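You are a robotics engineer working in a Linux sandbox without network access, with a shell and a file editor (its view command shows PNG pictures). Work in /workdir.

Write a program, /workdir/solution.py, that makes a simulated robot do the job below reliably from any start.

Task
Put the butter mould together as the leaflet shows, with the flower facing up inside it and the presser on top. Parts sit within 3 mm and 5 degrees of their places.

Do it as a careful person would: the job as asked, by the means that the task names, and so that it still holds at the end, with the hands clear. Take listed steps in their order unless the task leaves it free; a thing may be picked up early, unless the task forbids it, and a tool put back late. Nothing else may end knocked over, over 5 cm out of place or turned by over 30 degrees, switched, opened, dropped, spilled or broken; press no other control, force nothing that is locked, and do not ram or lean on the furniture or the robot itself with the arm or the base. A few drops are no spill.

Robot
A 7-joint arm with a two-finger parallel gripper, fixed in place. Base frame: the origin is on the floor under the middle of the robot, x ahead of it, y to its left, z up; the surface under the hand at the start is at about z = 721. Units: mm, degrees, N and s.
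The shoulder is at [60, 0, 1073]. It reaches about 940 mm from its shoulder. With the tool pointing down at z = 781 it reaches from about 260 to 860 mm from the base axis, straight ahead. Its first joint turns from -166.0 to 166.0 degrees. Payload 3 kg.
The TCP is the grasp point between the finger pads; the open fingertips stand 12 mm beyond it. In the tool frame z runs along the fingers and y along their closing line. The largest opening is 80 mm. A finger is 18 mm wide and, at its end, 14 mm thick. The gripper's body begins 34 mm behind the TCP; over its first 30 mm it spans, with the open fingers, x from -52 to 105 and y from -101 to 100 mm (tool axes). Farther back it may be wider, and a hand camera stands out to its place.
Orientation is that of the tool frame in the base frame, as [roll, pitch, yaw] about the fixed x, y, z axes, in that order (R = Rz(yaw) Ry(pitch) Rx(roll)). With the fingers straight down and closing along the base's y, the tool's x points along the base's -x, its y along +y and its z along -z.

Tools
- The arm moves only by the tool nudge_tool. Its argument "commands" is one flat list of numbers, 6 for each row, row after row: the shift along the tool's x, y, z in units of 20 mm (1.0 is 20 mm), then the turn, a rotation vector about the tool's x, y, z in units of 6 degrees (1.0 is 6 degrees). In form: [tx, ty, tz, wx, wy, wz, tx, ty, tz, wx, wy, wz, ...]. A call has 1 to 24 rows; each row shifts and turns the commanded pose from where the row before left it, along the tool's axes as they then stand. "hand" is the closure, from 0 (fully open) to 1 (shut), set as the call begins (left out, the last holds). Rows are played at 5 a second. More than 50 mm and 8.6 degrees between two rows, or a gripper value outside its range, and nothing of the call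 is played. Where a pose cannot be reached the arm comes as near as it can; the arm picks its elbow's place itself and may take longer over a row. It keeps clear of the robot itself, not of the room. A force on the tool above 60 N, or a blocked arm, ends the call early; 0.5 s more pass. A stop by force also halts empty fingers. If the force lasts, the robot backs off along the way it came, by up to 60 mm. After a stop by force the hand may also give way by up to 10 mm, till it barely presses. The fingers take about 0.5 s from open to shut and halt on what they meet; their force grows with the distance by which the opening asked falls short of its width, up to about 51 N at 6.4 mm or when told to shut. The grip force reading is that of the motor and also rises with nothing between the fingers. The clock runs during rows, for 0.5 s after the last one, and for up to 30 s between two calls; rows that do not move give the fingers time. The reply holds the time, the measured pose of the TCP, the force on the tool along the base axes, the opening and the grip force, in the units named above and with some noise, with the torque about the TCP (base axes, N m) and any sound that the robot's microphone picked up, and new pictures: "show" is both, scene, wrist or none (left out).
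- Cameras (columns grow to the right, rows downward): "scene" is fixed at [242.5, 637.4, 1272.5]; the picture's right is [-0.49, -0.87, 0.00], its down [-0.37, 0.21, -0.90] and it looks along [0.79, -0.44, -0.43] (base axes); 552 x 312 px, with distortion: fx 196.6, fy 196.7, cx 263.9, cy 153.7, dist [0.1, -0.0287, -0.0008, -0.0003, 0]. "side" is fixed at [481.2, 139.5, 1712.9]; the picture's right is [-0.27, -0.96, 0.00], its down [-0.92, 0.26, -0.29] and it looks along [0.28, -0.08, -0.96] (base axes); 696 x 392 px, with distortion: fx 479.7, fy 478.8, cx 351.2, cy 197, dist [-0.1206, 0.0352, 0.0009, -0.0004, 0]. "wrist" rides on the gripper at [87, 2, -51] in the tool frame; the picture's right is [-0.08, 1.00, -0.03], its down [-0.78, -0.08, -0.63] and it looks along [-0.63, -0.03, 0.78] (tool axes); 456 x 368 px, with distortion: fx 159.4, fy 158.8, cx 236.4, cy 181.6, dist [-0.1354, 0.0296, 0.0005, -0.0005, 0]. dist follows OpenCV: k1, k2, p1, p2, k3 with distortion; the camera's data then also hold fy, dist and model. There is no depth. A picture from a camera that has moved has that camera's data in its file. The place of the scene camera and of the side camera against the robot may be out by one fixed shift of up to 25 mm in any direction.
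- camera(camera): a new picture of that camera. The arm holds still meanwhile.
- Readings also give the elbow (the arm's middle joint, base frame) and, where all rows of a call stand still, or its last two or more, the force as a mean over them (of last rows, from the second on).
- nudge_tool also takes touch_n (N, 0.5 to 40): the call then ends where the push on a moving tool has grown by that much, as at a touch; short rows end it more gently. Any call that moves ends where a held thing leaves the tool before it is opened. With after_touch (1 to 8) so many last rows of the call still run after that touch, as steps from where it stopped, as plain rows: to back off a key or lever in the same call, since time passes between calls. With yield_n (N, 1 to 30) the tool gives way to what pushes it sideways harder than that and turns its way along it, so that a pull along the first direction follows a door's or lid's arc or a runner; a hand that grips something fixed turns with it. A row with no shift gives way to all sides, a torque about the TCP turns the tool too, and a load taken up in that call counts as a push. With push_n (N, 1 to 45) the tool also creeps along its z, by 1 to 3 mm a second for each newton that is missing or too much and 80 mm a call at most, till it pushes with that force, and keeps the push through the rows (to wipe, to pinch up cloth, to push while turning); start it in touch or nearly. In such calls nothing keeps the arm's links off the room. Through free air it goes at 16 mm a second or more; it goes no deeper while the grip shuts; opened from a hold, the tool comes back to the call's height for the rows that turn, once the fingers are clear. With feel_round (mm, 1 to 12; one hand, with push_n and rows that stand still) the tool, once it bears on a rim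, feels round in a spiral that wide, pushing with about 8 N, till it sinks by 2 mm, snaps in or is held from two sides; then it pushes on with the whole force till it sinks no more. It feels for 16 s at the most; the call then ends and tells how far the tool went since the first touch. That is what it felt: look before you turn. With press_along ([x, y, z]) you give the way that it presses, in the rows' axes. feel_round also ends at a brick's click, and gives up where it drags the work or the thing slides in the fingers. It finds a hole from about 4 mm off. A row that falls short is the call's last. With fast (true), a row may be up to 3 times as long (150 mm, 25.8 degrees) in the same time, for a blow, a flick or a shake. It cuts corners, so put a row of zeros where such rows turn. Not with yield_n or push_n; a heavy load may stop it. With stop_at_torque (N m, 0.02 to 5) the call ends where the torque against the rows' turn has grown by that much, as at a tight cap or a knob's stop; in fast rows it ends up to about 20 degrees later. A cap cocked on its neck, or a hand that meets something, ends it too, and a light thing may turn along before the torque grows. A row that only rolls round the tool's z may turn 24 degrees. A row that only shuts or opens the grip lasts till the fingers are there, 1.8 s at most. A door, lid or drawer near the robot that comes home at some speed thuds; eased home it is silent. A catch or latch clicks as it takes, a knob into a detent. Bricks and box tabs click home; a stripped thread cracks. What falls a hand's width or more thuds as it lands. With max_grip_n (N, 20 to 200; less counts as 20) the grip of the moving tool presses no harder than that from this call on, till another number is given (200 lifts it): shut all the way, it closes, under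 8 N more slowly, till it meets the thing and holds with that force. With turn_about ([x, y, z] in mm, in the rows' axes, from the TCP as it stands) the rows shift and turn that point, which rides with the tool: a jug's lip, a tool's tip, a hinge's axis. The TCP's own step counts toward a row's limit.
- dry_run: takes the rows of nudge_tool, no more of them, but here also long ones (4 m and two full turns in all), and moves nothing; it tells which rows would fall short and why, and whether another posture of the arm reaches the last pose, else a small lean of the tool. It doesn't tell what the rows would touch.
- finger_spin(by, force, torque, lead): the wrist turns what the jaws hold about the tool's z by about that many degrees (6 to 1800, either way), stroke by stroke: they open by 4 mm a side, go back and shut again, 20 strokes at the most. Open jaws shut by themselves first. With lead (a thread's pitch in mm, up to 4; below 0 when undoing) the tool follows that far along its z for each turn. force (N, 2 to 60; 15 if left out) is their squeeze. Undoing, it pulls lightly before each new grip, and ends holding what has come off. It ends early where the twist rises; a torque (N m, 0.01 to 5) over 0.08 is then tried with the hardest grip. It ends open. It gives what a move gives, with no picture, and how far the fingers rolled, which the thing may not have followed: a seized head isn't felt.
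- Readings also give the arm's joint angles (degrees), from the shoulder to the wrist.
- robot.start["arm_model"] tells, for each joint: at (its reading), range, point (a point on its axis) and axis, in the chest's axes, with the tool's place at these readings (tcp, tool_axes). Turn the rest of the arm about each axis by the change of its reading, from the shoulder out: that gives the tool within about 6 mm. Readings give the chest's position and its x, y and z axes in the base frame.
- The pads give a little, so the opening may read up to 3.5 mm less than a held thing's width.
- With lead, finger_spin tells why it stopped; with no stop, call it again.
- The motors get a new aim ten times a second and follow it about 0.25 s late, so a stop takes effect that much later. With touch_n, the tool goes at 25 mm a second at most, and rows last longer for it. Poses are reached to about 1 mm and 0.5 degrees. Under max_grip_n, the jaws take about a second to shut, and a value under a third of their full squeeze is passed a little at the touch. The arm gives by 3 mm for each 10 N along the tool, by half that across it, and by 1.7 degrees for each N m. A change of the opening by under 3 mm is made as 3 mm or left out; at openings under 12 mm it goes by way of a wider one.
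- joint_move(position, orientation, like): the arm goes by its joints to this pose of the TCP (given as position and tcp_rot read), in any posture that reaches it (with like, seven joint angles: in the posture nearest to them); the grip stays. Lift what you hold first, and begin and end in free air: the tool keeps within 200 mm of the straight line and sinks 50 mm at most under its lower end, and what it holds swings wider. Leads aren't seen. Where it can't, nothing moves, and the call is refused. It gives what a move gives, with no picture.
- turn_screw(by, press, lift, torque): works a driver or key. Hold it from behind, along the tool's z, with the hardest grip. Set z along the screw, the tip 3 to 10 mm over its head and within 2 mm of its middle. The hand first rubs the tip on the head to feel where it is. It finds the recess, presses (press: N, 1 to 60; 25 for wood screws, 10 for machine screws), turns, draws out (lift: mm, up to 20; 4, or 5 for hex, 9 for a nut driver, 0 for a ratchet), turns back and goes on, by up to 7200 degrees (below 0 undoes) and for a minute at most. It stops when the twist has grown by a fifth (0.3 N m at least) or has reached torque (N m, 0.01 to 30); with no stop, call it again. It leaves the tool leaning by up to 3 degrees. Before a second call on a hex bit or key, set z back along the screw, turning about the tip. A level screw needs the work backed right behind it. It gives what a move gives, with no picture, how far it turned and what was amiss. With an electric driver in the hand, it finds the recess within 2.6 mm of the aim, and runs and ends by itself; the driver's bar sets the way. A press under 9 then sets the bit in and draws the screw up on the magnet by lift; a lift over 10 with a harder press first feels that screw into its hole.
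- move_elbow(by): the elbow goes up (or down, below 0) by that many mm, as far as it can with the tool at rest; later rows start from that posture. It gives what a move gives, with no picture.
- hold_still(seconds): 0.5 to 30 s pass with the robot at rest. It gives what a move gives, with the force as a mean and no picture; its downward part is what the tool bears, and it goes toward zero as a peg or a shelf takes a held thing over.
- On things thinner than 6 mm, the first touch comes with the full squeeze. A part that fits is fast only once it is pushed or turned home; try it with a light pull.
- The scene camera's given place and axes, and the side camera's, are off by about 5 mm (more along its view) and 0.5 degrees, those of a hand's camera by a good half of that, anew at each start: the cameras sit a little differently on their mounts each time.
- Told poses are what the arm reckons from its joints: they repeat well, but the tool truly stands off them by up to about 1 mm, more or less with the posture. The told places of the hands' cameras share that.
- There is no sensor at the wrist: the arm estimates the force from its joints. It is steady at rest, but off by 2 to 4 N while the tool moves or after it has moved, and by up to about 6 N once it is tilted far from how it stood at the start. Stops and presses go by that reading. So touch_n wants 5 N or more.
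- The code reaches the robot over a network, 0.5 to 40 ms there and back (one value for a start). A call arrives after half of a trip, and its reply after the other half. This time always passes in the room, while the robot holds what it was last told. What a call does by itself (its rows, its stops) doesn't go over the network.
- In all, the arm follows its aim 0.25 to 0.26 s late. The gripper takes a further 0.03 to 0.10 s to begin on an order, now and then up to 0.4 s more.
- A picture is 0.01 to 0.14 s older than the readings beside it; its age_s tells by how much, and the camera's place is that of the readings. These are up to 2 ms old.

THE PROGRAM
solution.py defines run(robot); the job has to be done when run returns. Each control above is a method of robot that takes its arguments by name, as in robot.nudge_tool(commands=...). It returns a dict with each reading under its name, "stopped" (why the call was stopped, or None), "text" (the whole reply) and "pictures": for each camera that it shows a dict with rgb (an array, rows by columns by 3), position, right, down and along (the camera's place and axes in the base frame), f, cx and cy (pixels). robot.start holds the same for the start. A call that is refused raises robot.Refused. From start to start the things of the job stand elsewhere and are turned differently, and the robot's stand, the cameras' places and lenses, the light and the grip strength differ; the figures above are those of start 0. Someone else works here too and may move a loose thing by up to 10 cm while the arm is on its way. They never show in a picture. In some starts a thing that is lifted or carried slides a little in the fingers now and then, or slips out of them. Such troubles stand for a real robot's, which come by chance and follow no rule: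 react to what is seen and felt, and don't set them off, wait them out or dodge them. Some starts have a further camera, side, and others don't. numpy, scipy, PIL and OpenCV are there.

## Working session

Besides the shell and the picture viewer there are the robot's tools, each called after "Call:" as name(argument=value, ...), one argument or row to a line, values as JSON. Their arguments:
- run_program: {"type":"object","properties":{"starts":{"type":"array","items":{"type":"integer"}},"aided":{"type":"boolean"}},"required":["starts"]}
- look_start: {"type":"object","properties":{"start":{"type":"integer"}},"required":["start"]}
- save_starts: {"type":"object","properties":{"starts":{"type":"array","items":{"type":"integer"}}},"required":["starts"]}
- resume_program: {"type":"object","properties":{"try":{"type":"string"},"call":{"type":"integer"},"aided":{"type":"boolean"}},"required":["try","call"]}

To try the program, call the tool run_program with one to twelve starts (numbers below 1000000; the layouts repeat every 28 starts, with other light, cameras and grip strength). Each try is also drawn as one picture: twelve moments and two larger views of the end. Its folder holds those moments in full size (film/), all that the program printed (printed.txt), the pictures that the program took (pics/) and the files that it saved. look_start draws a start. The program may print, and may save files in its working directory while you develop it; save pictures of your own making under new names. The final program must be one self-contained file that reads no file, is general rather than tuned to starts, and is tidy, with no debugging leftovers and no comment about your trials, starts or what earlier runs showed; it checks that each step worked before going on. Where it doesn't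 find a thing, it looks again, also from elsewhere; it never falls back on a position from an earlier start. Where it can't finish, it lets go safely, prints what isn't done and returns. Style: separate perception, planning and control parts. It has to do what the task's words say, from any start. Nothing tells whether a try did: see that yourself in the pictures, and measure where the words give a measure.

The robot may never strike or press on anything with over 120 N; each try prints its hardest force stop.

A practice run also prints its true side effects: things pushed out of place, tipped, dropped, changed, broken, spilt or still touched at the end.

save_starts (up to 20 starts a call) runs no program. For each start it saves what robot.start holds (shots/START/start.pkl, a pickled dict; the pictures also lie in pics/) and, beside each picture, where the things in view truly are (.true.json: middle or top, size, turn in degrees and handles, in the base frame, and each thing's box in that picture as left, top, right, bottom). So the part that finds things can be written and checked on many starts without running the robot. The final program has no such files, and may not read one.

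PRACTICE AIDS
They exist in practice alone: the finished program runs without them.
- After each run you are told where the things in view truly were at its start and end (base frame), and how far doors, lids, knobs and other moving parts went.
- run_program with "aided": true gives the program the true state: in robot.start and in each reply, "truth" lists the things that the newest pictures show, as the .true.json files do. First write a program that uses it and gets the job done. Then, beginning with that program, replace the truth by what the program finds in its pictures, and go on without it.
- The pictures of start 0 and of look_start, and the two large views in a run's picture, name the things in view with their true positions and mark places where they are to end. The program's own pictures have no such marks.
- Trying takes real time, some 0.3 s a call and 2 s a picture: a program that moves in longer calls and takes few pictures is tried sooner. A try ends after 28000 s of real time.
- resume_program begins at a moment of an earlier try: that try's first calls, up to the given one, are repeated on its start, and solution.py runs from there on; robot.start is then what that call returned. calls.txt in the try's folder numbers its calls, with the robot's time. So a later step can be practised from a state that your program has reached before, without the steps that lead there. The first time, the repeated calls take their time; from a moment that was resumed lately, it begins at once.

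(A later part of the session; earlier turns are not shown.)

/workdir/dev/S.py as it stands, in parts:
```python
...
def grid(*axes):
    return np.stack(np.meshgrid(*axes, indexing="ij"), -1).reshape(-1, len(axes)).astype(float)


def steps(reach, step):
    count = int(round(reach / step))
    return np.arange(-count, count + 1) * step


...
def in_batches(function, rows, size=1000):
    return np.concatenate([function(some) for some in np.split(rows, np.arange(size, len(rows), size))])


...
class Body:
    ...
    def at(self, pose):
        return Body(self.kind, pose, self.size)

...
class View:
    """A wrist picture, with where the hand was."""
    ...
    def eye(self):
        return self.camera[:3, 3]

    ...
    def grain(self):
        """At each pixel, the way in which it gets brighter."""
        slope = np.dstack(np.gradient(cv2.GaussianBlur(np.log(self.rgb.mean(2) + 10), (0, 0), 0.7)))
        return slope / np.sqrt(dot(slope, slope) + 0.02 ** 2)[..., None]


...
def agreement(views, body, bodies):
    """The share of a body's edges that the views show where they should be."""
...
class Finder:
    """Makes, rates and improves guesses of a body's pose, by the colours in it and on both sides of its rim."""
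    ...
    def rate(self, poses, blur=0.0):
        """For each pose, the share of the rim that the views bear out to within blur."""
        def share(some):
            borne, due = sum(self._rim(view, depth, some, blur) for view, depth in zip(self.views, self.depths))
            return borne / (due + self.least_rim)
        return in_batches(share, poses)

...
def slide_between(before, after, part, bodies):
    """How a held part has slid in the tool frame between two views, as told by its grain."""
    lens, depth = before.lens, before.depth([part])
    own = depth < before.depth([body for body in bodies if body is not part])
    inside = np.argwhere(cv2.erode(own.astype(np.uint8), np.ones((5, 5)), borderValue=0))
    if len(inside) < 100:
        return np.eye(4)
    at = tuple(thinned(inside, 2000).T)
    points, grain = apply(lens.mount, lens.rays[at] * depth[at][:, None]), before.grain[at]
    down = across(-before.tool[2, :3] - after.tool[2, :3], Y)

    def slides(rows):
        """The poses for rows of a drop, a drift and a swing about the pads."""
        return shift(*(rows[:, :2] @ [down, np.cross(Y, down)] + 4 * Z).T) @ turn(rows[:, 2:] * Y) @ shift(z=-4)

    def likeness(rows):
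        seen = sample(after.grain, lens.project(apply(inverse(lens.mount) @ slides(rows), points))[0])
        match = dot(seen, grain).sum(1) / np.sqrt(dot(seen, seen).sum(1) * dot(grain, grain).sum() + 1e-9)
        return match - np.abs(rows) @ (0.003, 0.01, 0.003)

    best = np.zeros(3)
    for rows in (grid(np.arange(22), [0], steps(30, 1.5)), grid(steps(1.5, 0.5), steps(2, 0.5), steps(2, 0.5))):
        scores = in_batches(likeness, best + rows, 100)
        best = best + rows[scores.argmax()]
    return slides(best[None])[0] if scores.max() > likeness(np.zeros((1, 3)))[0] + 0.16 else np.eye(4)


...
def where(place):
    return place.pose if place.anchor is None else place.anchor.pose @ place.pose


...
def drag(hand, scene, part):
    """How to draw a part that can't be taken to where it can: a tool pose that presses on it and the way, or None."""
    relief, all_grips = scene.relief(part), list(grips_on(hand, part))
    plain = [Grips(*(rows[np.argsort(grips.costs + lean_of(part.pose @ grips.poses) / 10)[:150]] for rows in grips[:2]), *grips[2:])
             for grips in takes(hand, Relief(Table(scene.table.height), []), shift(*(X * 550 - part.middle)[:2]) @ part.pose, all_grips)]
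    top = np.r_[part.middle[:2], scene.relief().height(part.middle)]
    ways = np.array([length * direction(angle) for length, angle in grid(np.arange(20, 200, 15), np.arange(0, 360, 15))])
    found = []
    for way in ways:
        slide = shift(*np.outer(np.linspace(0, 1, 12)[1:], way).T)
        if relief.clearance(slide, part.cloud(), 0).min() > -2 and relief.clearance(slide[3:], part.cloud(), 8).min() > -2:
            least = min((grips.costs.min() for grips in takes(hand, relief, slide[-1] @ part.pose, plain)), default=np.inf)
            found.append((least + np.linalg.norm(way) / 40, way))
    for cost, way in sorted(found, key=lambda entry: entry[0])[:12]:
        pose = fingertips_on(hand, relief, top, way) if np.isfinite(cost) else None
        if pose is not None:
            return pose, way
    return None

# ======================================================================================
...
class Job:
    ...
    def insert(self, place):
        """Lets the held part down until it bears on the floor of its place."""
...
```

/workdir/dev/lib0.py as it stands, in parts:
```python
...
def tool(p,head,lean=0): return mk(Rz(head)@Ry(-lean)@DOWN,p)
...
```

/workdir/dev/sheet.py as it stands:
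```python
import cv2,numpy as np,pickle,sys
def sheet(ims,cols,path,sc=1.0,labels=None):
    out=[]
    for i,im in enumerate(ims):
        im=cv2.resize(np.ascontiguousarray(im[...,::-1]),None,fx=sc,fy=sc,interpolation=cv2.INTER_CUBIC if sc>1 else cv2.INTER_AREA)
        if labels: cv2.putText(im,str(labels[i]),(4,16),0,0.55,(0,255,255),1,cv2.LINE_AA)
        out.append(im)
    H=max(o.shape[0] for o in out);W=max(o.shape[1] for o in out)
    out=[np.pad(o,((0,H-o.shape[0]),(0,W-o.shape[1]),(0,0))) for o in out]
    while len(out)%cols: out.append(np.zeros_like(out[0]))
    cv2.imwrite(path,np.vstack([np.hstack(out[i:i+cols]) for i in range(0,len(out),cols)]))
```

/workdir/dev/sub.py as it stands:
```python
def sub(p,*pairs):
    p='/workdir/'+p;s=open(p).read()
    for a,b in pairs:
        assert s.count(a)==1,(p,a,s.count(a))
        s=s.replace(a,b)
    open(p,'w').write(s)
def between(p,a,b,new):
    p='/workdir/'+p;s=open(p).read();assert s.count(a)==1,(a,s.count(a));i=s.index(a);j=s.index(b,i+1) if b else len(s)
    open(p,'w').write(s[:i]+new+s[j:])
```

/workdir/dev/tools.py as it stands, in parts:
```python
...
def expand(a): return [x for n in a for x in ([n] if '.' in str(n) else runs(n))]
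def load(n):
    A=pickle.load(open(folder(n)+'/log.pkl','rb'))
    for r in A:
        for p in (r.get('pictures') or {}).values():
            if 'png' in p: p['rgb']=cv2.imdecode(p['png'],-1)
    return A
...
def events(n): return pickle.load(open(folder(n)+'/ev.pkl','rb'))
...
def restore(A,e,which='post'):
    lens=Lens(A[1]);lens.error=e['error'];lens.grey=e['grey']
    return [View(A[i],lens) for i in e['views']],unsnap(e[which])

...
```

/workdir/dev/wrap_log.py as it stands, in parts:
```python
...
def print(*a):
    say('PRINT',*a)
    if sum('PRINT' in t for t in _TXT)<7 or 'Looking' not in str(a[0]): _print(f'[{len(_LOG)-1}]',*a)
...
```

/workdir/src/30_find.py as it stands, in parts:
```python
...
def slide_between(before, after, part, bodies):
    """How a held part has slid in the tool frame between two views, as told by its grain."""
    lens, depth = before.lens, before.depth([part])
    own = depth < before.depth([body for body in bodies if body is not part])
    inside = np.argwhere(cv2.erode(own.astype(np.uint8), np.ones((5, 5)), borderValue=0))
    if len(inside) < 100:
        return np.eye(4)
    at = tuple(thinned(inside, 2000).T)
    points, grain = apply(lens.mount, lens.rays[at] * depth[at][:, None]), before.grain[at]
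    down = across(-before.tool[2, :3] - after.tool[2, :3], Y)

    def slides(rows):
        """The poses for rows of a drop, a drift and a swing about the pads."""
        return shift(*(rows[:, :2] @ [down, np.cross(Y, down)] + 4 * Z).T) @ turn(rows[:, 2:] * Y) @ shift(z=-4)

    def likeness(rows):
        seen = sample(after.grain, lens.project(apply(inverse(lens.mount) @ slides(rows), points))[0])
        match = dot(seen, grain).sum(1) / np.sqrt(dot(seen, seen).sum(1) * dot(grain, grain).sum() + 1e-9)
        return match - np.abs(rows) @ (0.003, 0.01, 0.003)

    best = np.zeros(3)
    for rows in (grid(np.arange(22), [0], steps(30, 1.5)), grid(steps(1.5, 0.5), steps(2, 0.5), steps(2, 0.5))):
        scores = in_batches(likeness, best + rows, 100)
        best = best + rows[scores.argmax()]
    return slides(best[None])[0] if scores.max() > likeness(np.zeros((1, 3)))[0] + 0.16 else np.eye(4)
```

```bash
cd /workdir && cat dev/tools.py dev/wrap_log.py dev/wrap_exp.py dev/wrap_drop.py dev/s.sh dev/slide.py dev/show.py; ./dev/s.sh 12.25 100 150
```

```text
import os
for _k in ('OMP_NUM_THREADS','OPENBLAS_NUM_THREADS'): os.environ[_k]='1'
import sys,glob,pickle,types,os,json
import numpy as np,cv2
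sys.path.insert(0,'/workdir/dev');sys.path.insert(0,'/workdir')
from sheet import sheet
np.set_printoptions(precision=2,suppress=True,linewidth=200)
def source(): return ''.join(open(f).read() for f in sorted(glob.glob('/workdir/src/*.py')))
open('/workdir/dev/S.py.%d'%os.getpid(),'w').write(source());os.replace('/workdir/dev/S.py.%d'%os.getpid(),'/workdir/dev/S.py')
sys.dont_write_bytecode=True
import S
from S import *
NAMES={'mould board':('board',0),'mould side':('side',0),'mould end':('end',90),'mould yoke':('yoke',90),'flower plate':('plate',0),'butter presser':('presser',0),'long drying stand':('long stand',0),'short drying stand':('short stand',90)}
def from_truth(tr):
    b=[t for t in tr if t['name']=='mould board'][0];s=b['size'][0]/230;z=b['foot_top_z'][0]
    out=[]
    for t in tr:
        if t['name'] in NAMES and 'stand' not in t['name']:
            k,a=NAMES[t['name']]
            out.append(Body(k,shift(*t['centre'][:2],z+SHAPES[k].high[2]*s+(6*s if k in('side','end') else 0))@turn((t['yaw']+a)*Z),s))
    for k,n in(('side','long stand'),('end','short stand')):
        p=[o for o in out if o.kind==k]
        if len(p)==2:
            T=p[0].pose.copy();T[:3,3]=(p[0].middle+p[1].middle)/2;T[2,3]=z+9*s;out.append(Body(n,T,s))
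    return out
def folder(n):
    n=str(n);a,_,b=n.partition('.');return sorted(glob.glob(f'/workdir/runs/{int(a):03d}_start{b or "*"}'))[0]
def runs(*ns): return [f'{int(n)}.{f.split("start")[1]}' for n in ns for f in sorted(glob.glob(f'/workdir/runs/{int(n):03d}_start*'),key=lambda f:int(f.split("start")[1]))]
def expand(a): return [x for n in a for x in ([n] if '.' in str(n) else runs(n))]
def load(n):
    A=pickle.load(open(folder(n)+'/log.pkl','rb'))
    for r in A:
        for p in (r.get('pictures') or {}).values():
            if 'png' in p: p['rgb']=cv2.imdecode(p['png'],-1)
    return A
def overlay(v,bodies,k=2,show=None,found=False):
    im=cv2.resize(np.clip(v.rgb,0,255).astype(np.uint8),None,fx=k,fy=k,interpolation=cv2.INTER_CUBIC)
    for b in (show or bodies):
        o=Outline(v,b,bodies)
        if not len(o.points): continue
        o.measure(2);ok=(np.abs(o.misses())<1.2)&(o.contrast>0.045)
        for p,g in zip(o.pixels(),ok):
            cv2.circle(im,tuple(int(round(x*16)) for x in (p+.5)*k-.5),12,(0,255,255) if g else (255,0,255),-1,cv2.LINE_AA,4)
    return im
def events(n): return pickle.load(open(folder(n)+'/ev.pkl','rb'))
def unsnap(sn):
    out=[]
    for k,p,s,h in sn:
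        b=Body(k,p.copy(),s);b.held=h;out.append(b)
    return out
def restore(A,e,which='post'):
    lens=Lens(A[1]);lens.error=e['error'];lens.grey=e['grey']
    return [View(A[i],lens) for i in e['views']],unsnap(e[which])

def true_things(A,upto=None):
    out=[]
    for r in A[:upto][::-1]:
        for t in r.get('truth',[]):
            k='leaflet' if t['name']=='butter mould leaflet' else NAMES.get(t['name'],[0])[0]
            if k and not any(o[0]==k and np.linalg.norm(o[1]-t['centre'])<20 for o in out) and sum(o[0]==k for o in out)<max(1,ORDER.count(k)): out.append((k,np.array(t['centre'],float),t))
    return out

def scene_of(A,e,which='state'):
    lens=Lens(A[1]);lens.error=e['error'];lens.grey=e['grey'];st=e[which];sc=Scene(lens)
    sc.bodies=unsnap(st['bodies']);sc.seated=[sc.bodies[i] for i in st['seated']];sc.lost=unsnap(st['lost']);sc.table.height=st['height']
    sh=sc.table.top.shape;sc.table.top=np.unpackbits(st['top']).reshape(sh);sc.table.clutter=np.unpackbits(st['clutter']).reshape(sh)
    return sc,[View(A[i],lens) for i in e['views']]
def six(T): return np.r_[T[:3,3],turn_of(T)]


# ---- development wrapper
import pickle, time, traceback, copy
np.set_printoptions(precision=2, suppress=True, linewidth=200)
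_LOG=[];_EV=[];_TXT=[];_JOB=[]
def say(*a): _TXT.append(f'[{len(_LOG)-1}] '+' '.join(f'{x:.2f}' if isinstance(x,(float,np.floating)) else str(x) for x in a))
_print=print
def print(*a):
    say('PRINT',*a)
    if sum('PRINT' in t for t in _TXT)<7 or 'Looking' not in str(a[0]): _print(f'[{len(_LOG)-1}]',*a)
def six(T): return np.r_[T[:3,3],turn_of(T)]
class _Robot:
    def __init__(s,r): s.r=r;s.start=r.start;s.Refused=r.Refused;_LOG.append(dict(r.start))
    def __getattr__(s,n):
        def f(**k):
            r=getattr(s.r,n)(**k);d=dict(r);d['call']=(n,k);_LOG.append(d)
            if r.get('stopped'): say('  stop',r['stopped'][:60],r['position'],r['ft_force'],r['finger_gap'])
            for q in r:
                if 'short' in q and r[q] or 'out of reach' in q: say('  ',q,str(r[q])[:200])
            return r
        return f
def _snap(bs): return [(b.kind,b.pose.copy(),b.size,b.held) for b in bs]
def _state(sc): return dict(bodies=_snap(sc.bodies),seated=[sc.bodies.index(b) for b in sc.seated],lost=_snap(sc.lost),height=sc.table.height,top=np.packbits(sc.table.top),clutter=np.packbits(sc.table.clutter))
_V=View.__init__
def _vi(s,reply,lens): _V(s,reply,lens);s.no=len(_LOG)-1
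View.__init__=_vi
_track=track
def track(views,group,bodies,freedom):
    a=group[0].pose;pre=_snap(bodies);q=_track(views,group,bodies,freedom)
    _EV.append(dict(what='track',views=[v.no for v in views],group=[bodies.index(b) for b in group if b in bodies],pre=pre,post=_snap(bodies),error=views[0].lens.error,grey=views[0].lens.grey,freedom=freedom,q=q))
    say('  track',group[0].kind,'held' if group[0].held else '',len(views),q,six(inverse(a)@group[0].pose).round(1));return q
def _hook(cls,name,after,before=lambda *a,**k:None):
    f=getattr(cls,name)
    def g(s,*a,**k):
        b=before(s,*a,**k);t=time.process_time();r=f(s,*a,**k);after(s,r,time.process_time()-t,b,*a);return r
    setattr(cls,name,g)
def _off(sc,p): return six(inverse(sc.nearest_seat(p))@p.pose).round(1)
def _ev(what,sc,views,**k): _EV.append(dict(what=what,views=[v.no for v in views],post=_snap(sc.bodies),state=_state(sc),error=sc.lens.error,grey=sc.lens.grey,call=len(_LOG)-1,**k))
def _mv(s,m,t,b,p,*a):
    _ev('plan',s.scene,[],part=s.scene.bodies.index(p),aim=s.arm.aim)
    if not m: return say('NOMOVE',p.kind,p.middle.round(),p.pose[2,:3],'cpu',t)
    T=s.arm.aim if p.held else p.pose@m.grip;G=where(m.place)@m.grip
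    say('MOVE',p.kind,p.middle.round(),'up',p.pose[2,:3].round(1),'grip',m.grip[:3,3].round(),m.grip[:3,1],'lean',round(lean_of(T)),round(lean_of(G)),'open',round(m.opening),np.round(posture(T)),np.round(posture(G)),'to',m.place.anchor and m.place.anchor.kind,where(m.place)[2,:3].round(1),'cpu',t)
_hook(Job,'__init__',lambda s,*a:_JOB.append(s))
_hook(Job,'choose_move',_mv)
_hook(Job,'let_go',lambda s,p,t,b:say('  let go',p.kind,_off(s.scene,p),np.round(s.arm.reply['joint angles'])))
_hook(Job,'pick',lambda s,r,t,b,p,*a:_ev('grip',s.scene,[s.gripped[0]],group=[s.scene.bodies.index(p)]))
_hook(Job,'survey',lambda s,V,t,b,*a:(_ev('survey',s.scene,V),say('CAL',six(s.scene.lens.error),s.scene.size,s.scene.table.height,s.scene.lens.focal,s.scene.missing(),'cpu',t)))
_hook(Scene,'update',lambda s,r,t,b,V:(_ev('update',s,V,before=b),say('UPDATE todo',len(s.to_do()),'missing',s.missing(),'cpu',t)),lambda s,V:_state(s))
_hook(Scene,'search',lambda s,r,t,b,V,k:say('  search',k,r and r[0][1].middle.round(),r and r[0][1].pose[2,:3].round(2),np.array([q for q,_ in r[:4]])))
_hook(Scene,'accept',lambda s,r,t,_,V,b:say('  accept',b.kind,b.middle.round(),b.pose[2,:3].round(2),b in s.seated))
_run=run
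def run(robot):
    try: _run(_Robot(robot))
    except SystemError: pass
    except Exception: print(traceback.format_exc()[-900:])
    finally:
        _print('calls',len(_LOG),'cpu',round(time.process_time()))
        for r in _LOG:
            for p in (r.get('pictures') or {}).values():
                if 'rgb' in p: p['png']=cv2.imencode('.png',p.pop('rgb'))[1]
        pickle.dump(_LOG,open('log.pkl','wb'));pickle.dump(_EV,open('ev.pkl','wb'));open('say.txt','w').write('\n'.join(_TXT)+'\n')

def _close(job,part,tag):
    for h,p in ((170,0),(125,20),(80,-10),(35,20),(-10,0),(-55,20),(-90,-10)):
        try:
            v=job.look(part.middle,130,h,p);_ev('close',job.scene,[v],group=[job.scene.bodies.index(part)]);say('CLOSE',tag)
        except Setback as s: print(s)
def _run(robot):
    job=Job(robot);job.survey();sc=job.scene
    for kind,a in (('end',25),('side',25),('side',-25),('end',-25)):
        part=[b for b in sc.all(kind) if sc.in_stand(b)][0];m=job.choose_move(part);job.move=m;job.pick(part,m)
        rel=sc.relief();P=shift(*free_spot(sc,rel))@turn(bearing((job.arm.aim@part.pose)[:3,0])*Z)@turn(a*X);G=P@inverse(part.pose);G=raised(G,-rel.clearance(G[None],job.cloud())[0])
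        job.travel(raised(G,10));job.feel(G,2.5);say('LAY',kind,(G@part.pose)[:3].round(2).tolist());sc.lose(job.let_go());job.go([],gap=80);job.go([raised(job.arm.aim,80)],step=20);job.recover()
        part=min(sc.all(kind),key=lambda b:np.linalg.norm(b.middle-job.focus));_close(job,part,kind)
    part=sc.all('plate')[0];part.pose=part.pose@turn(180*X)
    for _ in range(4):
        try:
            if 'plate' in sc.to_do(): job.advance('plate')
        except Setback as s: print(s);job.recover()
    _close(job,sc.all('plate')[0],'plate')

# ---- development wrapper: lets parts fall on purpose, to practise the recovery
_DROP=DROP_KINDS
_get=_Robot.__getattr__
def _dropper(s,n):
    f=_get(s,n)
    if n!='nudge_tool': return f
    def g(**k):
        job=_JOB[0] if _JOB else None;c=list(k['commands']);rows=len(c)//6
        if job and job.part and job.part.kind in _DROP and rows>=7 and 'touch_n' not in k:
            rng=np.random.default_rng(int(abs(sum(s.start['position'])*1000+s.start['pictures']['wrist']['f']*100))+len(_LOG))
            _DROP.remove(job.part.kind);cut=int(rng.integers(2,rows-3));say('PRINT DROP',job.part.kind,cut,rows)
            r=f(commands=c[:6*cut]);r=f(commands=c[6*cut:6*cut+18],hand=max(0,1-(r['finger_gap']+14)/80))
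            r=dict(f(commands=[0]*12,hand=1));r['stopped']='the held thing left the tool';return r
        return f(**k)
    return g
_Robot.__getattr__=_dropper
#!/bin/bash
# s.sh run.start from to [pattern]
f=$(printf "/workdir/runs/%03d_start%s/say.txt" ${1%.*} ${1#*.})
awk -F'[][]' -v a=$2 -v b=$3 '$2>=a && $2<=b' $f | grep "${4:-.}" | sed 's/stop stopped in row/stop r/;s/the force on the tool changed by as much *a*//;s/\. / /g;s/\.\]/]/g;s/  */ /g;s/-0 /0 /g;s/ cpu.*//' | cut -c1-190
from tools import *
from held import true_of
for n in expand(sys.argv[1:]):
    A,E=load(n),events(n)
    for e in E:
        if e['what']!='grip': continue
        k,p,s,_=e['post'][e['group'][0]];i=e['views'][0];g=A[i]['finger_gap'];out=[];last=None;i0=i
        while i<len(A) and 'finger_gap' in A[i] and abs(A[i]['finger_gap']-g)<3:
            T=tool_pose(A[i]);t=true_of(A,i,k,(T@p)[:3,3])
            if t:
                d=apply(inverse(T@p),np.array(t['centre']))
                if last is None or np.abs(d-last[0]).max()>1.8 or abs(t['tilt']-last[1])>1: out.append(f"{i}:{d.round(1)}t{t['tilt']}");last=d,t['tilt']
            i+=1
        print(n,k,g,*out)
from tools import *
# usage: show.py run call call ... [k=1.3] [c=3]
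a=sys.argv[1:];opt=dict(x.split('=') for x in a if '=' in x);a=[x for x in a if '=' not in x]
ims=[];lab=[];n=None;cache={}
for x in a:
    if n is None and ':' not in x: n=x;continue
    if ':' in x: n,x=x.split(':')
    if n not in cache: cache[n]=load(n),events(n)
    A,E=cache[n];i=int(x)
    es=[e for e in E if i in e['views']]
    if es and 'raw' not in opt:
        V,B=restore(A,es[-1]);v=V[es[-1]['views'].index(i)];ims.append(overlay(v,B,2))
    else:
        p=A[i]['pictures'];ims.append(cv2.resize(p.get('wrist',list(p.values())[0])['rgb'],None,fx=2,fy=2,interpolation=cv2.INTER_CUBIC))
    lab.append(f'{n}:{i}')
sheet(ims,int(opt.get('c',3)),'/workdir/v/a.png',float(opt.get('k',1.25))/2,lab)
[100] CLOSE end
[101] CLOSE end
[102] CLOSE end
[103] CLOSE end
[104] CLOSE end
[105] MOVE plate [718 502 733] up [ 0 0 -1] grip [28 0 -9] [0 1 0] lean 15 75 open 67 [682 7 34 22] [514 75 80 23] to None [ 1 0 0]
[106] track plate 1 0.88 [ 0.6 0.3 0 0 0 -0.1]
[108] track plate 1 0.79 [-1.5 0.1 0 0 0 -0.3]
[115] stop r 3: [322.1, -457.9, 799.8] [1.7, -4.0, 1.4] 46.00
[115] let go plate [ 457.7 -510.2 18.2 -69.4 -69.4 -69.1] [-36 58 -49 116 101 112 22]
[117] track plate 1 0.91 [ 0 0.1 3.1 -0.1 0 0 ]
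[118] MOVE plate [ 333 -454 773] up [ 1 0 -0] grip [ 6 0 12] [-0.03 -1 -0.06] lean 65 25 open 67 [556 57 79 -24] [ 486 49 35 -146] to None [0 0 1]
[120] track plate 1 0.86 [ 0 -0.8 0 -0.3 0 0 ]
[122] track plate 1 0.82 [ 0 -0.2 0.1 0.2 0 0 ]
[125] PRINT the plate has slid too far in the fingers
[130] track side 4 0.86 [0 0 0.1 0 0.2 0 ]
[130] UPDATE todo 8 missing []
[131] out of reach, approached as far as the arm can row 1
[132] MOVE plate [-3 1 26] up [-0.6 0.1 -0.8] grip [18 -1 19] [-0.03 -1 -0.07] lean 25 53 open 67 [488 30 53 48] [529 54 68 -27] to None [ 1 0 0]
[137] stop r 3: [341.0, -451.1, 778.8] [-1.4, 0.2, -0.2] 46.20
[137] let go plate [ 458.1 -510.6 18.5 -69.3 -68.9 -69.3] [-11 51 -32 109 -35 64 -36]
[139] track plate 1 0.86 [ 0 0.8 -0.3 0.1 0 0 ]
[140] MOVE plate [ 330 -456 773] up [ 1 0 0] grip [ 6 0 12] [-0.03 -1 -0.06] lean 65 25 open 67 [554 57 79 -24] [ 486 49 35 -146] to None [0 0 1]
[141] track plate 1 0.87 [ 0 -0.2 0.3 -0.4 0 0 ]
[143] track plate 1 0.81 [ 0 0.3 0 0.4 0 0 ]
[146] PRINT the plate has slid too far in the fingers
```

```bash
cd /workdir/dev && python3 show.py 12.25 123 125 127 128 144 146 raw=1 k=1.1 c=3
```

```text
(no output)
```

View /workdir/v/a.png

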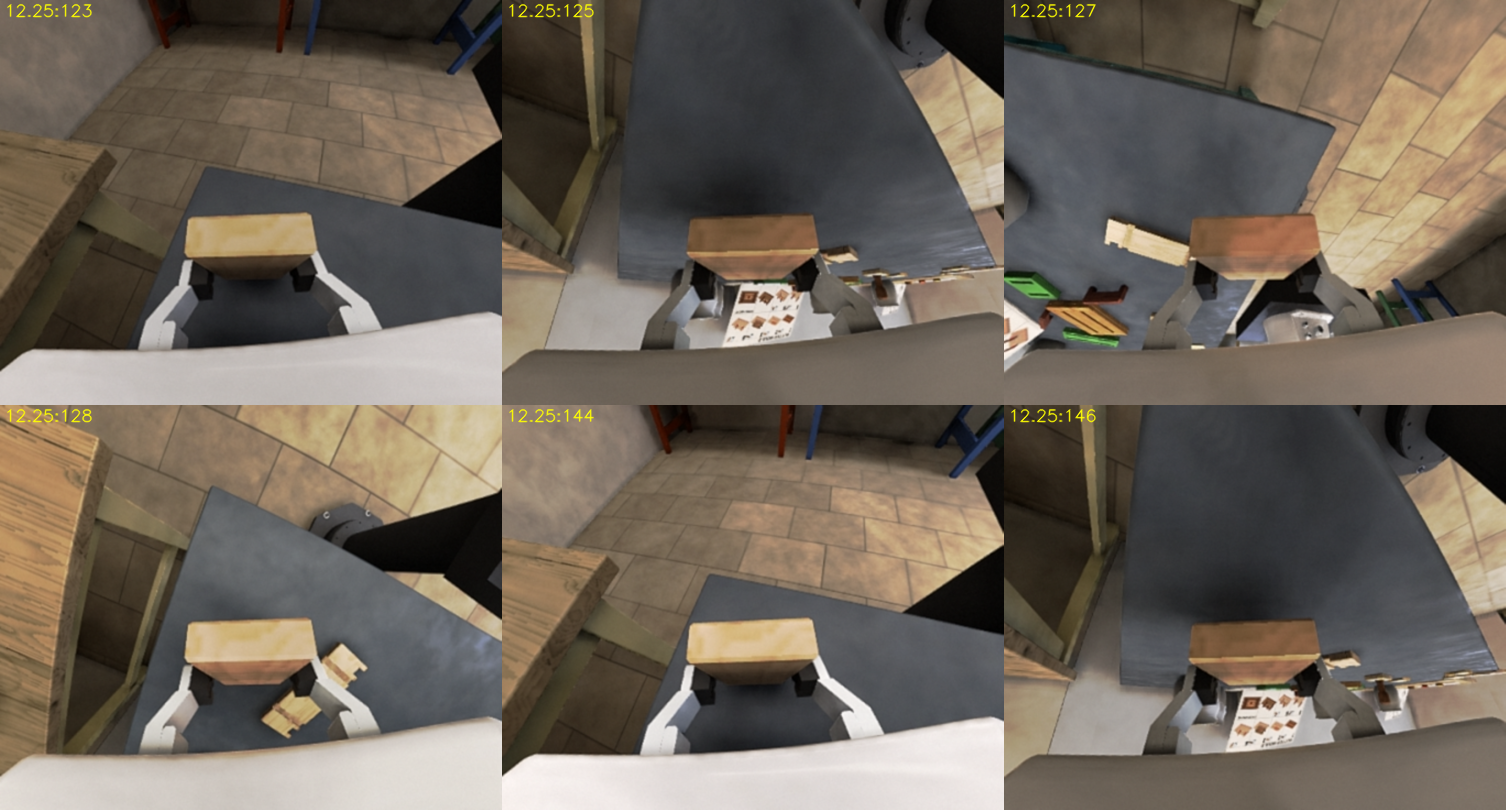

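```bash
cd /workdir/dev && cat par.sh held.py | head -40; ls ../runs | tr '\n' ' '; cat > sl2.py <<'E'
from tools import *
import inspect
src=inspect.getsource(S.slide_between).replace("    return slides(best[None])[0] if","    return slides(best[None])[0],best,scores.max(),likeness(np.zeros((1,3)))[0]\n    return 0 if").replace("return np.eye(4)\n    at","return None\n    at")
exec(src,S.__dict__)
for n in expand(sys.argv[1:]):
    A,E=load(n),events(n)
    for e in E:
        if e['what']!='grip': continue
        (v,),B=restore(A,e);p=B[e['group'][0]];i=e['views'][0];g=A[i]['finger_gap'];c=0
        for j in range(i+1,len(A)):
            if 'finger_gap' not in A[j]: continue
            if abs(A[j]['finger_gap']-g)>3: break
            if 'wrist' in (A[j].get('pictures') or {}):
                w=View(A[j],v.lens);r=S.slide_between(v,w,p,B);c+=1
                if r is None: print(n,p.kind,i,j,'none');break
                T,best,s,s0=r
                if s>s0+0.05 or s<0.3:
                    q=p.at(T@p.pose);o=[b for b in B if b is not p]
                    ag=lambda vw,b:agreement([vw],b.at(vw.tool@b.pose),o)
                    print(n,p.kind,i,j,best,'%.2f %.2f'%(s,s0),'agree before %.2f after %.2f slid %.2f'%(ag(v,p),ag(w,p),ag(w,q)))
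                if c>=2: break
E
timeout 560 ./par.sh sl2.py 8 9 10 11 12
```

```text
#!/bin/bash
# par.sh script runs... : runs the script on each try, two at a time
cd /workdir/dev; s=$1; shift
python3 -c "
from tools import *
print('\n'.join(expand(sys.argv[1:])))" "$@" | xargs -P2 -n1 python3 $s 2>&1
from tools import *
KIND={v[0]:k for k,v in NAMES.items()}
def true_of(A,i,kind,near):
    c=[t for t in A[i].get('truth',[]) if t['name']==KIND[kind]]
    return min(c,key=lambda t:np.linalg.norm(t['centre']-near)) if c else None
if __name__=='__main__':
  for n in map(int,sys.argv[1:]):
    A,E=load(n),events(n)
    for e in E:
        if e['what']=='track' and e['post'][e['group'][0]][3]:
            k,p,s,_=e['post'][e['group'][0]];i=e['views'][-1];T=tool_pose(A[i])@p;t=true_of(A,i,k,T[:3,3])
            if t: print(n,i,k,'est-true (part axes)',(T[:3,3]-t['centre'])@T[:3,:3],'tilt est %.1f true'%np.degrees(np.arccos(T[2,2])),t['tilt'],A[i]['gripper_force'])
003_start0 004_start23 005_start23 006_start0 007_start1 007_start3 007_start4 007_start5 007_start7 007_start9 008_start10 008_start11 008_start12 008_start13 008_start14 008_start15 008_start16 008_start17 008_start18 008_start19 008_start8 009_start15 009_start2 009_start6 010_start10 010_start12 010_start15 010_start2 010_start6 010_start9 011_start20 011_start21 011_start22 011_start24 012_start21 012_start25 8.12 side 44 47 [ 0.  -0.5  0.5] 0.50 0.38 agree before 0.50 after 0.44 slid 0.30
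8.12 yoke 97 100 [ 2.  0. -5.] 0.38 0.29 agree before 0.53 after 0.33 slid 0.51
8.13 plate 18 20 [ 1.   0.  -4.5] 0.83 0.09 agree before 0.88 after 0.46 slid 0.56
8.13 plate 18 21 [ 1.  0. -4.] 0.83 0.13 agree before 0.88 after 0.67 slid 0.65
9.15 yoke 106 108 [ 4.5  0.  -1. ] 0.54 0.24 agree before 0.61 after 0.40 slid 0.62
9.15 yoke 106 109 [ 4.5  0.  -1. ] 0.60 0.28 agree before 0.61 after 0.39 slid 0.73
10.9 yoke 94 96 [0.5 0.  2.5] 0.81 0.74 agree before 0.71 after 0.70 slid 0.83
10.9 yoke 94 97 [ 1.  -1.5  1.5] 0.77 0.70 agree before 0.71 after 0.45 slid 0.54
10.12 end 72 74 [ 3.5 -2.   3.5] 0.34 0.22 agree before 0.70 after 0.35 slid 0.44
10.12 end 72 75 [ 4.5 -2.   6. ] 0.42 0.29 agree before 0.70 after 0.51 slid 0.59
10.15 end 61 63 [21.5  0.  14.5] 0.33 -0.06 agree before 0.88 after 0.46 slid 0.61
10.15 end 61 64 [20.   0.  15.5] 0.34 -0.07 agree before 0.88 after 0.47 slid 0.50
11.20 end 80 82 [ 2.  -1.   3.5] 0.50 0.42 agree before 0.75 after 0.17 slid 0.14
11.20 end 80 83 [ 2.  -1.   3.5] 0.52 0.43 agree before 0.75 after 0.23 slid 0.26
11.20 yoke 140 143 [-1.5  0.   1. ] 0.30 0.22 agree before 0.28 after 0.66 slid 0.41
11.20 yoke 140 144 [-1.5  0.   1. ] 0.27 0.18 agree before 0.28 after 0.42 slid 0.40
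11.20 yoke 189 192 [ 0.5  0.  -3.5] 0.29 0.20 agree before 0.38 after 0.14 slid 0.09
11.20 yoke 189 193 [ 0.5  0.  -3.5] 0.28 0.17 agree before 0.38 after 0.30 slid 0.10
11.20 yoke 208 211 [-1.5  0.   1. ] 0.29 0.24 agree before 0.31 after 0.87 slid 0.24
11.20 yoke 208 212 [-0.5  0.5  2. ] 0.25 0.21 agree before 0.31 after 0.78 slid 0.24
11.20 presser 290 292 [ 1.  0. -1.] 0.62 0.06 agree before 0.21 after 0.13 slid 0.14
11.20 presser 290 293 [ 1.  0. -1.] 0.61 0.05 agree before 0.21 after 0.31 slid 0.20
11.20 presser 304 306 [-0.5  0.   2. ] 0.26 0.21 agree before 0.38 after 0.43 slid 0.30
11.20 presser 304 307 [-1.   0.  -5.5] 0.24 0.18 agree before 0.38 after 0.45 slid 0.34
11.24 plate 30 33 [1.  0.  3.5] 0.83 0.43 agree before 0.55 after 0.50 slid 0.52
11.22 presser 157 160 [11.5  1.  17.5] 0.05 -0.01 agree before 0.60 after 0.59 slid 0.20
11.22 presser 157 161 [0. 0. 0.] 0.01 0.01 agree before 0.60 after 0.60 slid 0.60
12.25 plate 109 112 [0.5 0.  2. ] 0.54 0.41 agree before 0.52 after 0.47 slid 0.82
12.25 plate 109 113 [0.5 0.  2. ] 0.54 0.40 agree before 0.52 after 0.47 slid 0.81
12.25 plate 123 125 [14.   0.5 12. ] 0.56 0.37 agree before 0.78 after 0.74 slid 0.21
12.25 plate 123 127 [12.  0. 10.] 0.32 0.20 agree before 0.78 after 0.70 slid 0.08
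12.25 plate 144 146 [14.   0.5 12. ] 0.53 0.24 agree before 0.86 after 0.70 slid 0.35
12.25 plate 144 148 [20.   1.5 11.5] 0.27 0.17 agree before 0.86 after 0.66 slid 0.12
```

```bash
cd /workdir/dev && python3 slide.py 10.15 | grep end; ./s.sh 10.15 58 75; python3 show.py 10.15 61 63 64 raw=1 k=1.1 c=3
```

```text
10.15 end 9.7 61:[-0.2 -0.5  0.4]t0 62:[  1.4   0.3 -11.5]t0 64:[  0.9   0.5 -11.2]t14 65:[  0.7   0.3 -11.7]t16 68:[  1.3  -0.4 -11.6]t2
10.15 end 9.7 76:[-0.4  0.1  0.3]t0
[58] track end 1 0.91 [ 0.3 -0.2 0 -0.2 0 -0.1]
[60] track end 1 0.82 [-0.2 -0.1 -0.1 0.2 0 -0.6]
[63] track board 1 0.86 [ 0 0.7 0 0 0 0 ]
[64] track board 1 0.84 [0.1 0 0 0 0 0.1]
[66] stop r 11: [669.7, 132.1, 837.4] [-0.1, -1.0, 0.7] 9.00
[67] track board 1 0.82 [-0.1 0.1 0 0 0 -0.1]
[69] stop r 24: [671.1, 137.9, 790.3] [0.0, -1.4, 1.4] 9.00
[69] let go end [ 0.8 0.1 3.4 0.1 -0.1 0 ] [ 31 40 -19 108 18 37 -72]
[71] track board 1 0.83 [-0.2 -0.8 0 0 0 0.2]
[71] track end 1 0.90 [ 0.5 0.8 0 0 0 0.2]
[72] MOVE end [774 -60 748] up [0 0 1] grip [ 0 0 15] [ 0 -1 0] lean 5 5 open 30 [653 1 52 -6] [465 9 27 -47] to board [ 0 0 1]
[73] track end 1 0.91 [-0.1 -0.1 0 0 0 0 ]
[75] track end 1 0.88 [ 0.5 0.1 -0.1 0 0 -0.5]
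```

View /workdir/v/a.png

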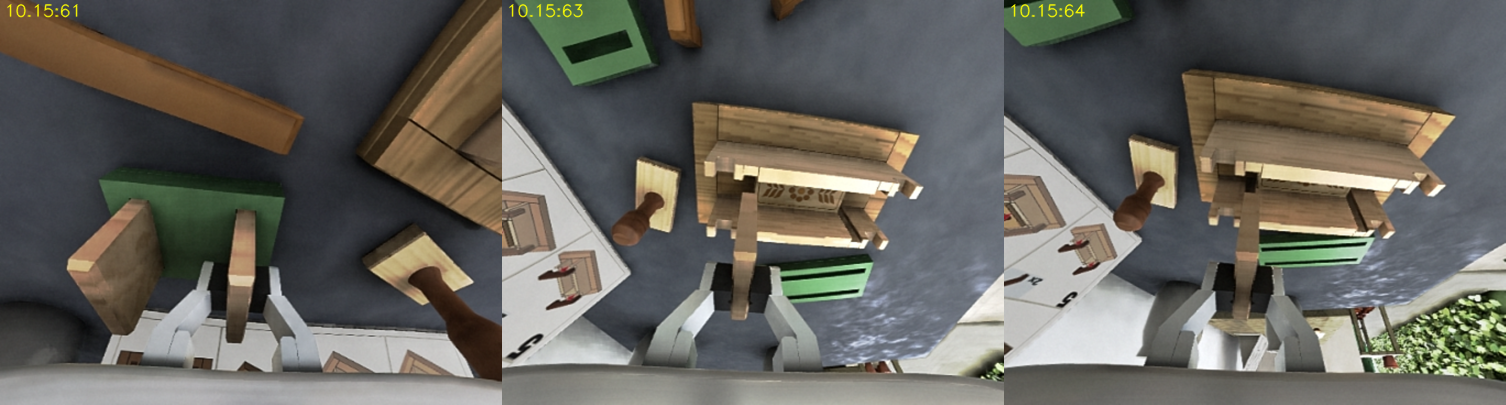

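```bash
cd /workdir/dev && cat > sl3.py <<'E'
from tools import *
import inspect
src=inspect.getsource(S.slide_between).replace("    best = np.zeros(3)","    return slides,likeness\n    best=0")
exec(src,S.__dict__)
for n,i,j in (('10.15',61,63),('10.15',61,64),('9.15',106,108),('8.13',18,20),('12.25',123,125),('12.25',144,146),('10.12',72,74),('10.12',72,75),('8.12',44,47),('12.25',109,112)):
    A,E=load(n),events(n)
    e=[e for e in E if e['what']=='grip' and e['views'][0]==i][0]
    (v,),B=restore(A,e);p=B[e['group'][0]];w=View(A[j],v.lens);slides,like=S.slide_between(v,w,p,B)
    o=[b for b in B if b is not p]
    rows=grid(np.arange(22),[0],steps(30,1.5));sc=in_batches(like,rows,100)
    f=Finder([w],p.at(w.tool@p.pose),o)
    rt=f.rate(w.tool@slides(rows)@p.pose)
    print(n,i,j)
    left=np.ones(len(rows),bool);c=[0*rows[0]]
    for _ in range(5):
        k=np.where(left,sc,-9).argmax();left&=np.abs(rows-rows[k]).max(1)>3;c.append(rows[k])
    c.append(rows[np.where(rows[:,2]==0,sc,-9).argmax()]);c.append(rows[rt.argmax()]);c.append(rows[(rt+sc).argmax()])
    for r in c:
        P=w.tool@slides(r[None])[0]@p.pose
        print('   ',r,'%.2f rate %.2f agree %.2f'%(like(r[None])[0],f.rate(P[None])[0],agreement([w],p.at(P),o)))
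E
python3 sl3.py
```

```text
10.15 61 63
    [ 0.  0. -0.] -0.06 rate 0.39 agree 0.46
    [21.   0.  13.5] 0.32 rate 0.62 agree 0.63
    [12.   0.   1.5] 0.28 rate 0.70 agree 0.71
    [ 1.   0.  22.5] 0.26 rate 0.46 agree 0.33
    [17.  0.  9.] 0.26 rate 0.66 agree 0.70
    [ 9.  0. -3.] 0.24 rate 0.67 agree 0.61
    [11.  0.  0.] 0.28 rate 0.75 agree 0.70
    [ 15.   0. -12.] -0.00 rate 0.79 agree 0.72
    [11.  0.  0.] 0.28 rate 0.75 agree 0.70
10.15 61 64
    [ 0.  0. -0.] -0.07 rate 0.36 agree 0.47
    [20.  0. 15.] 0.34 rate 0.60 agree 0.46
    [ 9.   0.  -1.5] 0.34 rate 0.53 agree 0.49
    [15.   0.   7.5] 0.30 rate 0.55 agree 0.57
    [12.  0.  3.] 0.29 rate 0.61 agree 0.52
    [21.   0.  19.5] 0.23 rate 0.60 agree 0.39
    [10.  0.  0.] 0.33 rate 0.59 agree 0.46
    [15.   0.  -1.5] 0.10 rate 0.65 agree 0.46
    [20.  0. 15.] 0.34 rate 0.60 agree 0.46
9.15 106 108
    [ 0.  0. -0.] 0.24 rate 0.51 agree 0.40
    [5. 0. 0.] 0.53 rate 0.75 agree 0.59
    [ 2.   0.  -4.5] 0.45 rate 0.58 agree 0.37
    [8.  0.  4.5] 0.42 rate 0.61 agree 0.49
    [ 0.  0. -9.] 0.38 rate 0.45 agree 0.34
    [ 6.   0.  -4.5] 0.37 rate 0.71 agree 0.50
    [5. 0. 0.] 0.53 rate 0.75 agree 0.59
    [ 6.   0.  -1.5] 0.44 rate 0.77 agree 0.56
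    [5. 0. 0.] 0.53 rate 0.75 agree 0.59
8.13 18 20
    [ 0.  0. -0.] 0.09 rate 0.62 agree 0.46
    [ 1.   0.  -4.5] 0.83 rate 0.84 agree 0.56
    [5. 0. 0.] 0.54 rate 0.57 agree 0.46
    [ 0.  0. -9.] 0.38 rate 0.41 agree 0.23
    [9. 0. 3.] 0.29 rate 0.47 agree 0.32
    [1. 0. 0.] 0.21 rate 0.57 agree 0.56
    [5. 0. 0.] 0.54 rate 0.57 agree 0.46
    [ 1.   0.  -4.5] 0.83 rate 0.84 agree 0.56
    [ 1.   0.  -4.5] 0.83 rate 0.84 agree 0.56
12.25 123 125
    [ 0.  0. -0.] 0.37 rate 0.82 agree 0.74
    [15.  0. 12.] 0.55 rate 0.18 agree 0.31
    [5.  0.  4.5] 0.46 rate 0.28 agree 0.36
    [11.  0.  9.] 0.43 rate 0.10 agree 0.09
    [1.  0.  1.5] 0.40 rate 0.59 agree 0.60
    [4. 0. 9.] 0.34 rate 0.22 agree 0.14
    [0. 0. 0.] 0.37 rate 0.82 agree 0.74
    [ 0.   0.  -1.5] 0.20 rate 0.86 agree 0.35
    [0. 0. 0.] 0.37 rate 0.82 agree 0.74
12.25 144 146
    [ 0.  0. -0.] 0.24 rate 0.84 agree 0.70
    [15.  0. 12.] 0.52 rate 0.24 agree 0.37
    [11.  0.  9.] 0.36 rate 0.13 agree 0.12
    [4.  0.  4.5] 0.32 rate 0.32 agree 0.24
    [0.  0.  1.5] 0.26 rate 0.66 agree 0.50
    [5. 0. 9.] 0.25 rate 0.17 agree 0.04
    [0. 0. 0.] 0.24 rate 0.84 agree 0.70
    [ 0.   0.  -1.5] 0.11 rate 0.85 agree 0.43
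    [0. 0. 0.] 0.24 rate 0.84 agree 0.70
10.12 72 74
    [ 0.  0. -0.] 0.22 rate 0.60 agree 0.35
    [3. 0. 3.] 0.31 rate 0.57 agree 0.27
    [ 0.  0. -3.] 0.30 rate 0.68 agree 0.35
    [5.  0.  7.5] 0.30 rate 0.60 agree 0.31
    [14.  0.  0.] 0.27 rate 0.52 agree 0.38
    [ 15.   0. -30.] 0.25 rate 0.48 agree 0.30
    [2. 0. 0.] 0.28 rate 0.57 agree 0.30
    [ 2.   0.  -7.5] 0.03 rate 0.69 agree 0.36
    [ 0.  0. -3.] 0.30 rate 0.68 agree 0.35
10.12 72 75
    [ 0.  0. -0.] 0.29 rate 0.63 agree 0.51
    [4. 0. 6.] 0.38 rate 0.69 agree 0.36
    [ 0.   0.  -1.5] 0.36 rate 0.69 agree 0.52
    [ 6.   0.  10.5] 0.30 rate 0.62 agree 0.41
    [  4.    0.  -13.5] 0.29 rate 0.62 agree 0.54
    [13.  0. -3.] 0.28 rate 0.59 agree 0.50
    [1. 0. 0.] 0.33 rate 0.64 agree 0.54
    [6. 0. 3.] 0.13 rate 0.75 agree 0.44
    [ 0.  0. -3.] 0.33 rate 0.75 agree 0.49
8.12 44 47
    [ 0.  0. -0.] 0.38 rate 0.35 agree 0.44
    [1.  0.  1.5] 0.49 rate 0.27 agree 0.28
    [5.  0.  4.5] 0.28 rate 0.26 agree 0.22
    [ 0.  0. -3.] 0.23 rate 0.28 agree 0.27
    [10.   0.   7.5] 0.21 rate 0.17 agree 0.14
    [14.   0.  10.5] 0.11 rate 0.12 agree 0.10
    [0. 0. 0.] 0.38 rate 0.35 agree 0.44
    [0. 0. 0.] 0.38 rate 0.35 agree 0.44
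    [1.  0.  1.5] 0.49 rate 0.27 agree 0.28
12.25 109 112
    [ 0.  0. -0.] 0.41 rate 0.56 agree 0.47
    [1.  0.  1.5] 0.52 rate 0.82 agree 0.75
    [ 3.  0. -3.] 0.39 rate 0.37 agree 0.08
    [ 4.   0.  -7.5] 0.30 rate 0.15 agree 0.04
    [  0.   0. -12.] 0.27 rate 0.15 agree 0.08
    [ 0.   0.  -7.5] 0.26 rate 0.31 agree 0.12
    [2. 0. 0.] 0.46 rate 0.81 agree 0.53
    [2.  0.  1.5] 0.43 rate 0.84 agree 0.73
    [1.  0.  1.5] 0.52 rate 0.82 agree 0.75
```

```bash
cd /workdir && python3 - <<'E'
import sys;sys.path.insert(0,'dev')
from sub import *
sub('src/30_find.py',
('''as told by its grain."""
    lens, depth = before.lens, before.depth([part])
    own = depth < before.depth([body for body in bodies if body is not part])
''','''as told by its grain and its rim."""
    lens, depth, finder = before.lens, before.depth([part]), Finder([after], part, bodies)
    own = depth < before.depth([body for body in bodies if body is not part])
'''),
("return match - np.abs(rows) @ (0.003, 0.01, 0.003)","return match + finder.rate(after.tool @ slides(rows) @ part.pose) - np.abs(rows) @ (0.005, 0.02, 0.008)"),
("[0] + 0.16 else","[0] + 0.25 else"))
E
cd dev; cat fp.py; sed -i 's/if s>s0+0.05 or s<0.3/if s>s0+0.15/' sl2.py;  timeout 560 ./par.sh sl2.py 8 9 10 11 12
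```

```text
from tools import *
def marking(views,body,bodies):
    flat=grid(steps(24,1.5),steps(22.5,1.5));out=[]
    for side in (1,-1):
        P=apply(body.pose,np.insert(flat,1,5.2*side,axis=1)*body.size);tot=np.zeros(len(P));W=np.zeros(len(P))
        for v in views:
            way=v.eye-body.middle;c=side*unit(way)@body.pose[:3,1]
            if c<0.25: continue
            sh=v.shows(P,bodies).reshape(33,31).astype(np.uint8);sh=cv2.erode(sh,np.ones((7,7))).ravel()>0
            if sh.sum()<100: continue
            t=sample(v.tones,v.project(P)[0]);t=t[:,2]+.5*t[:,1]-.3*t[:,0]
            M=np.c_[np.ones(len(P)),flat,flat**2,flat[:,0]*flat[:,1]];t=t-M@np.linalg.lstsq(M[sh],t[sh],rcond=None)[0]
            w=sh*c/(way@way)*1e5;tot+=w*np.clip(t/t[sh].std(),-2.5,2.5);W+=w
        out.append(tot/(W+.3))
    return np.array(out)
ims=[];lab=[]
for n in sys.argv[1:]:
    A,E=load(n),events(n);e=[e for e in E if e['what']=='survey'][0];sc,V=scene_of(A,e)
    refs=[marking(V,b,sc.bodies) for b in sc.all('end')];maps=list(refs)
    for e in E:
        if e['what']!='update' or len(e['views'])!=4: continue
        s2,V2=scene_of(A,e)
        for b in s2.all('end'):
            if abs(b.pose[2,2])>.9 or np.linalg.norm((V2[0].tool[:3,3]-b.middle)[:2])>170: continue
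            R=[]
            for a in (0,90,180,270):
                r=[]
                for T in (np.eye(4),HALF_TURN):
                    m=marking(V2,b.at(b.pose@turn(a*Y)@T),[o for o in s2.bodies if o is not b]);r+=[(m*x).sum()/np.sqrt((m*m*(x!=0)).sum()*(x*x*(m!=0)).sum()+1e-9) for x in refs]
                R.append(np.round(r,2))
            print(n,e['call'],b.middle.round(),b.pose[:3,2].round(1),*R)
            if len(maps)<4: maps.append(marking(V2,b,s2.bodies))
            if len(maps)==4 and n=='11.24': break
        if len(maps)==4 and n=='11.24': break
    while len(maps)<4: maps.append(maps[0]*0)
    for m in maps:
        for f in m: ims.append(cv2.resize(np.dstack([np.clip(128-50*f.reshape(33,31).T[::-1],0,255)]*3).astype(np.uint8),None,fx=5,fy=5));lab.append(n)
sheet(ims,8,'/workdir/v/a.png',1,lab)
8.13 plate 18 20 [ 1.   0.  -4.5] 1.65 0.70 agree before 0.88 after 0.46 slid 0.56
8.13 plate 18 21 [ 1.  0. -4.] 1.61 0.91 agree before 0.88 after 0.67 slid 0.65
9.15 yoke 106 108 [ 4.5  0.  -0.5] 1.28 0.75 agree before 0.61 after 0.40 slid 0.65
9.15 yoke 106 109 [ 5.   0.  -0.5] 1.36 0.84 agree before 0.61 after 0.39 slid 0.70
10.9 yoke 94 96 [0.5 0.  2. ] 1.57 1.41 agree before 0.71 after 0.70 slid 0.87
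10.12 end 72 74 [ 0.5 -1.5 -4. ] 1.00 0.82 agree before 0.70 after 0.35 slid 0.54
10.12 end 72 75 [ 0.5 -1.5 -3. ] 1.10 0.92 agree before 0.70 after 0.51 slid 0.67
10.15 end 61 63 [12. -1.  0.] 1.03 0.32 agree before 0.88 after 0.46 slid 0.79
10.15 end 61 64 [11.  -0.5  1.5] 0.92 0.29 agree before 0.88 after 0.47 slid 0.49
11.20 yoke 140 144 [-1.   0.   0.5] 1.00 0.84 agree before 0.28 after 0.42 slid 0.76
11.20 yoke 189 192 [2. 0. 0.] 0.90 0.43 agree before 0.38 after 0.14 slid 0.59
11.20 yoke 189 193 [1.5 0.  0. ] 0.93 0.62 agree before 0.38 after 0.30 slid 0.61
11.20 presser 290 292 [ 1.5 -1.  -1. ] 0.81 0.30 agree before 0.21 after 0.13 slid 0.22
11.20 presser 290 293 [ 1.  0. -1.] 0.92 0.33 agree before 0.21 after 0.31 slid 0.20
11.22 presser 157 160 [ 1.5 -1.5  0. ] 0.76 0.59 agree before 0.60 after 0.59 slid 0.64
11.24 plate 30 33 [ 1.  -0.5  3. ] 1.60 1.17 agree before 0.55 after 0.50 slid 0.61
12.25 plate 109 112 [0.  0.5 1.5] 1.42 0.96 agree before 0.52 after 0.47 slid 0.78
12.25 plate 109 113 [0.  0.5 1.5] 1.40 0.95 agree before 0.52 after 0.47 slid 0.74
```

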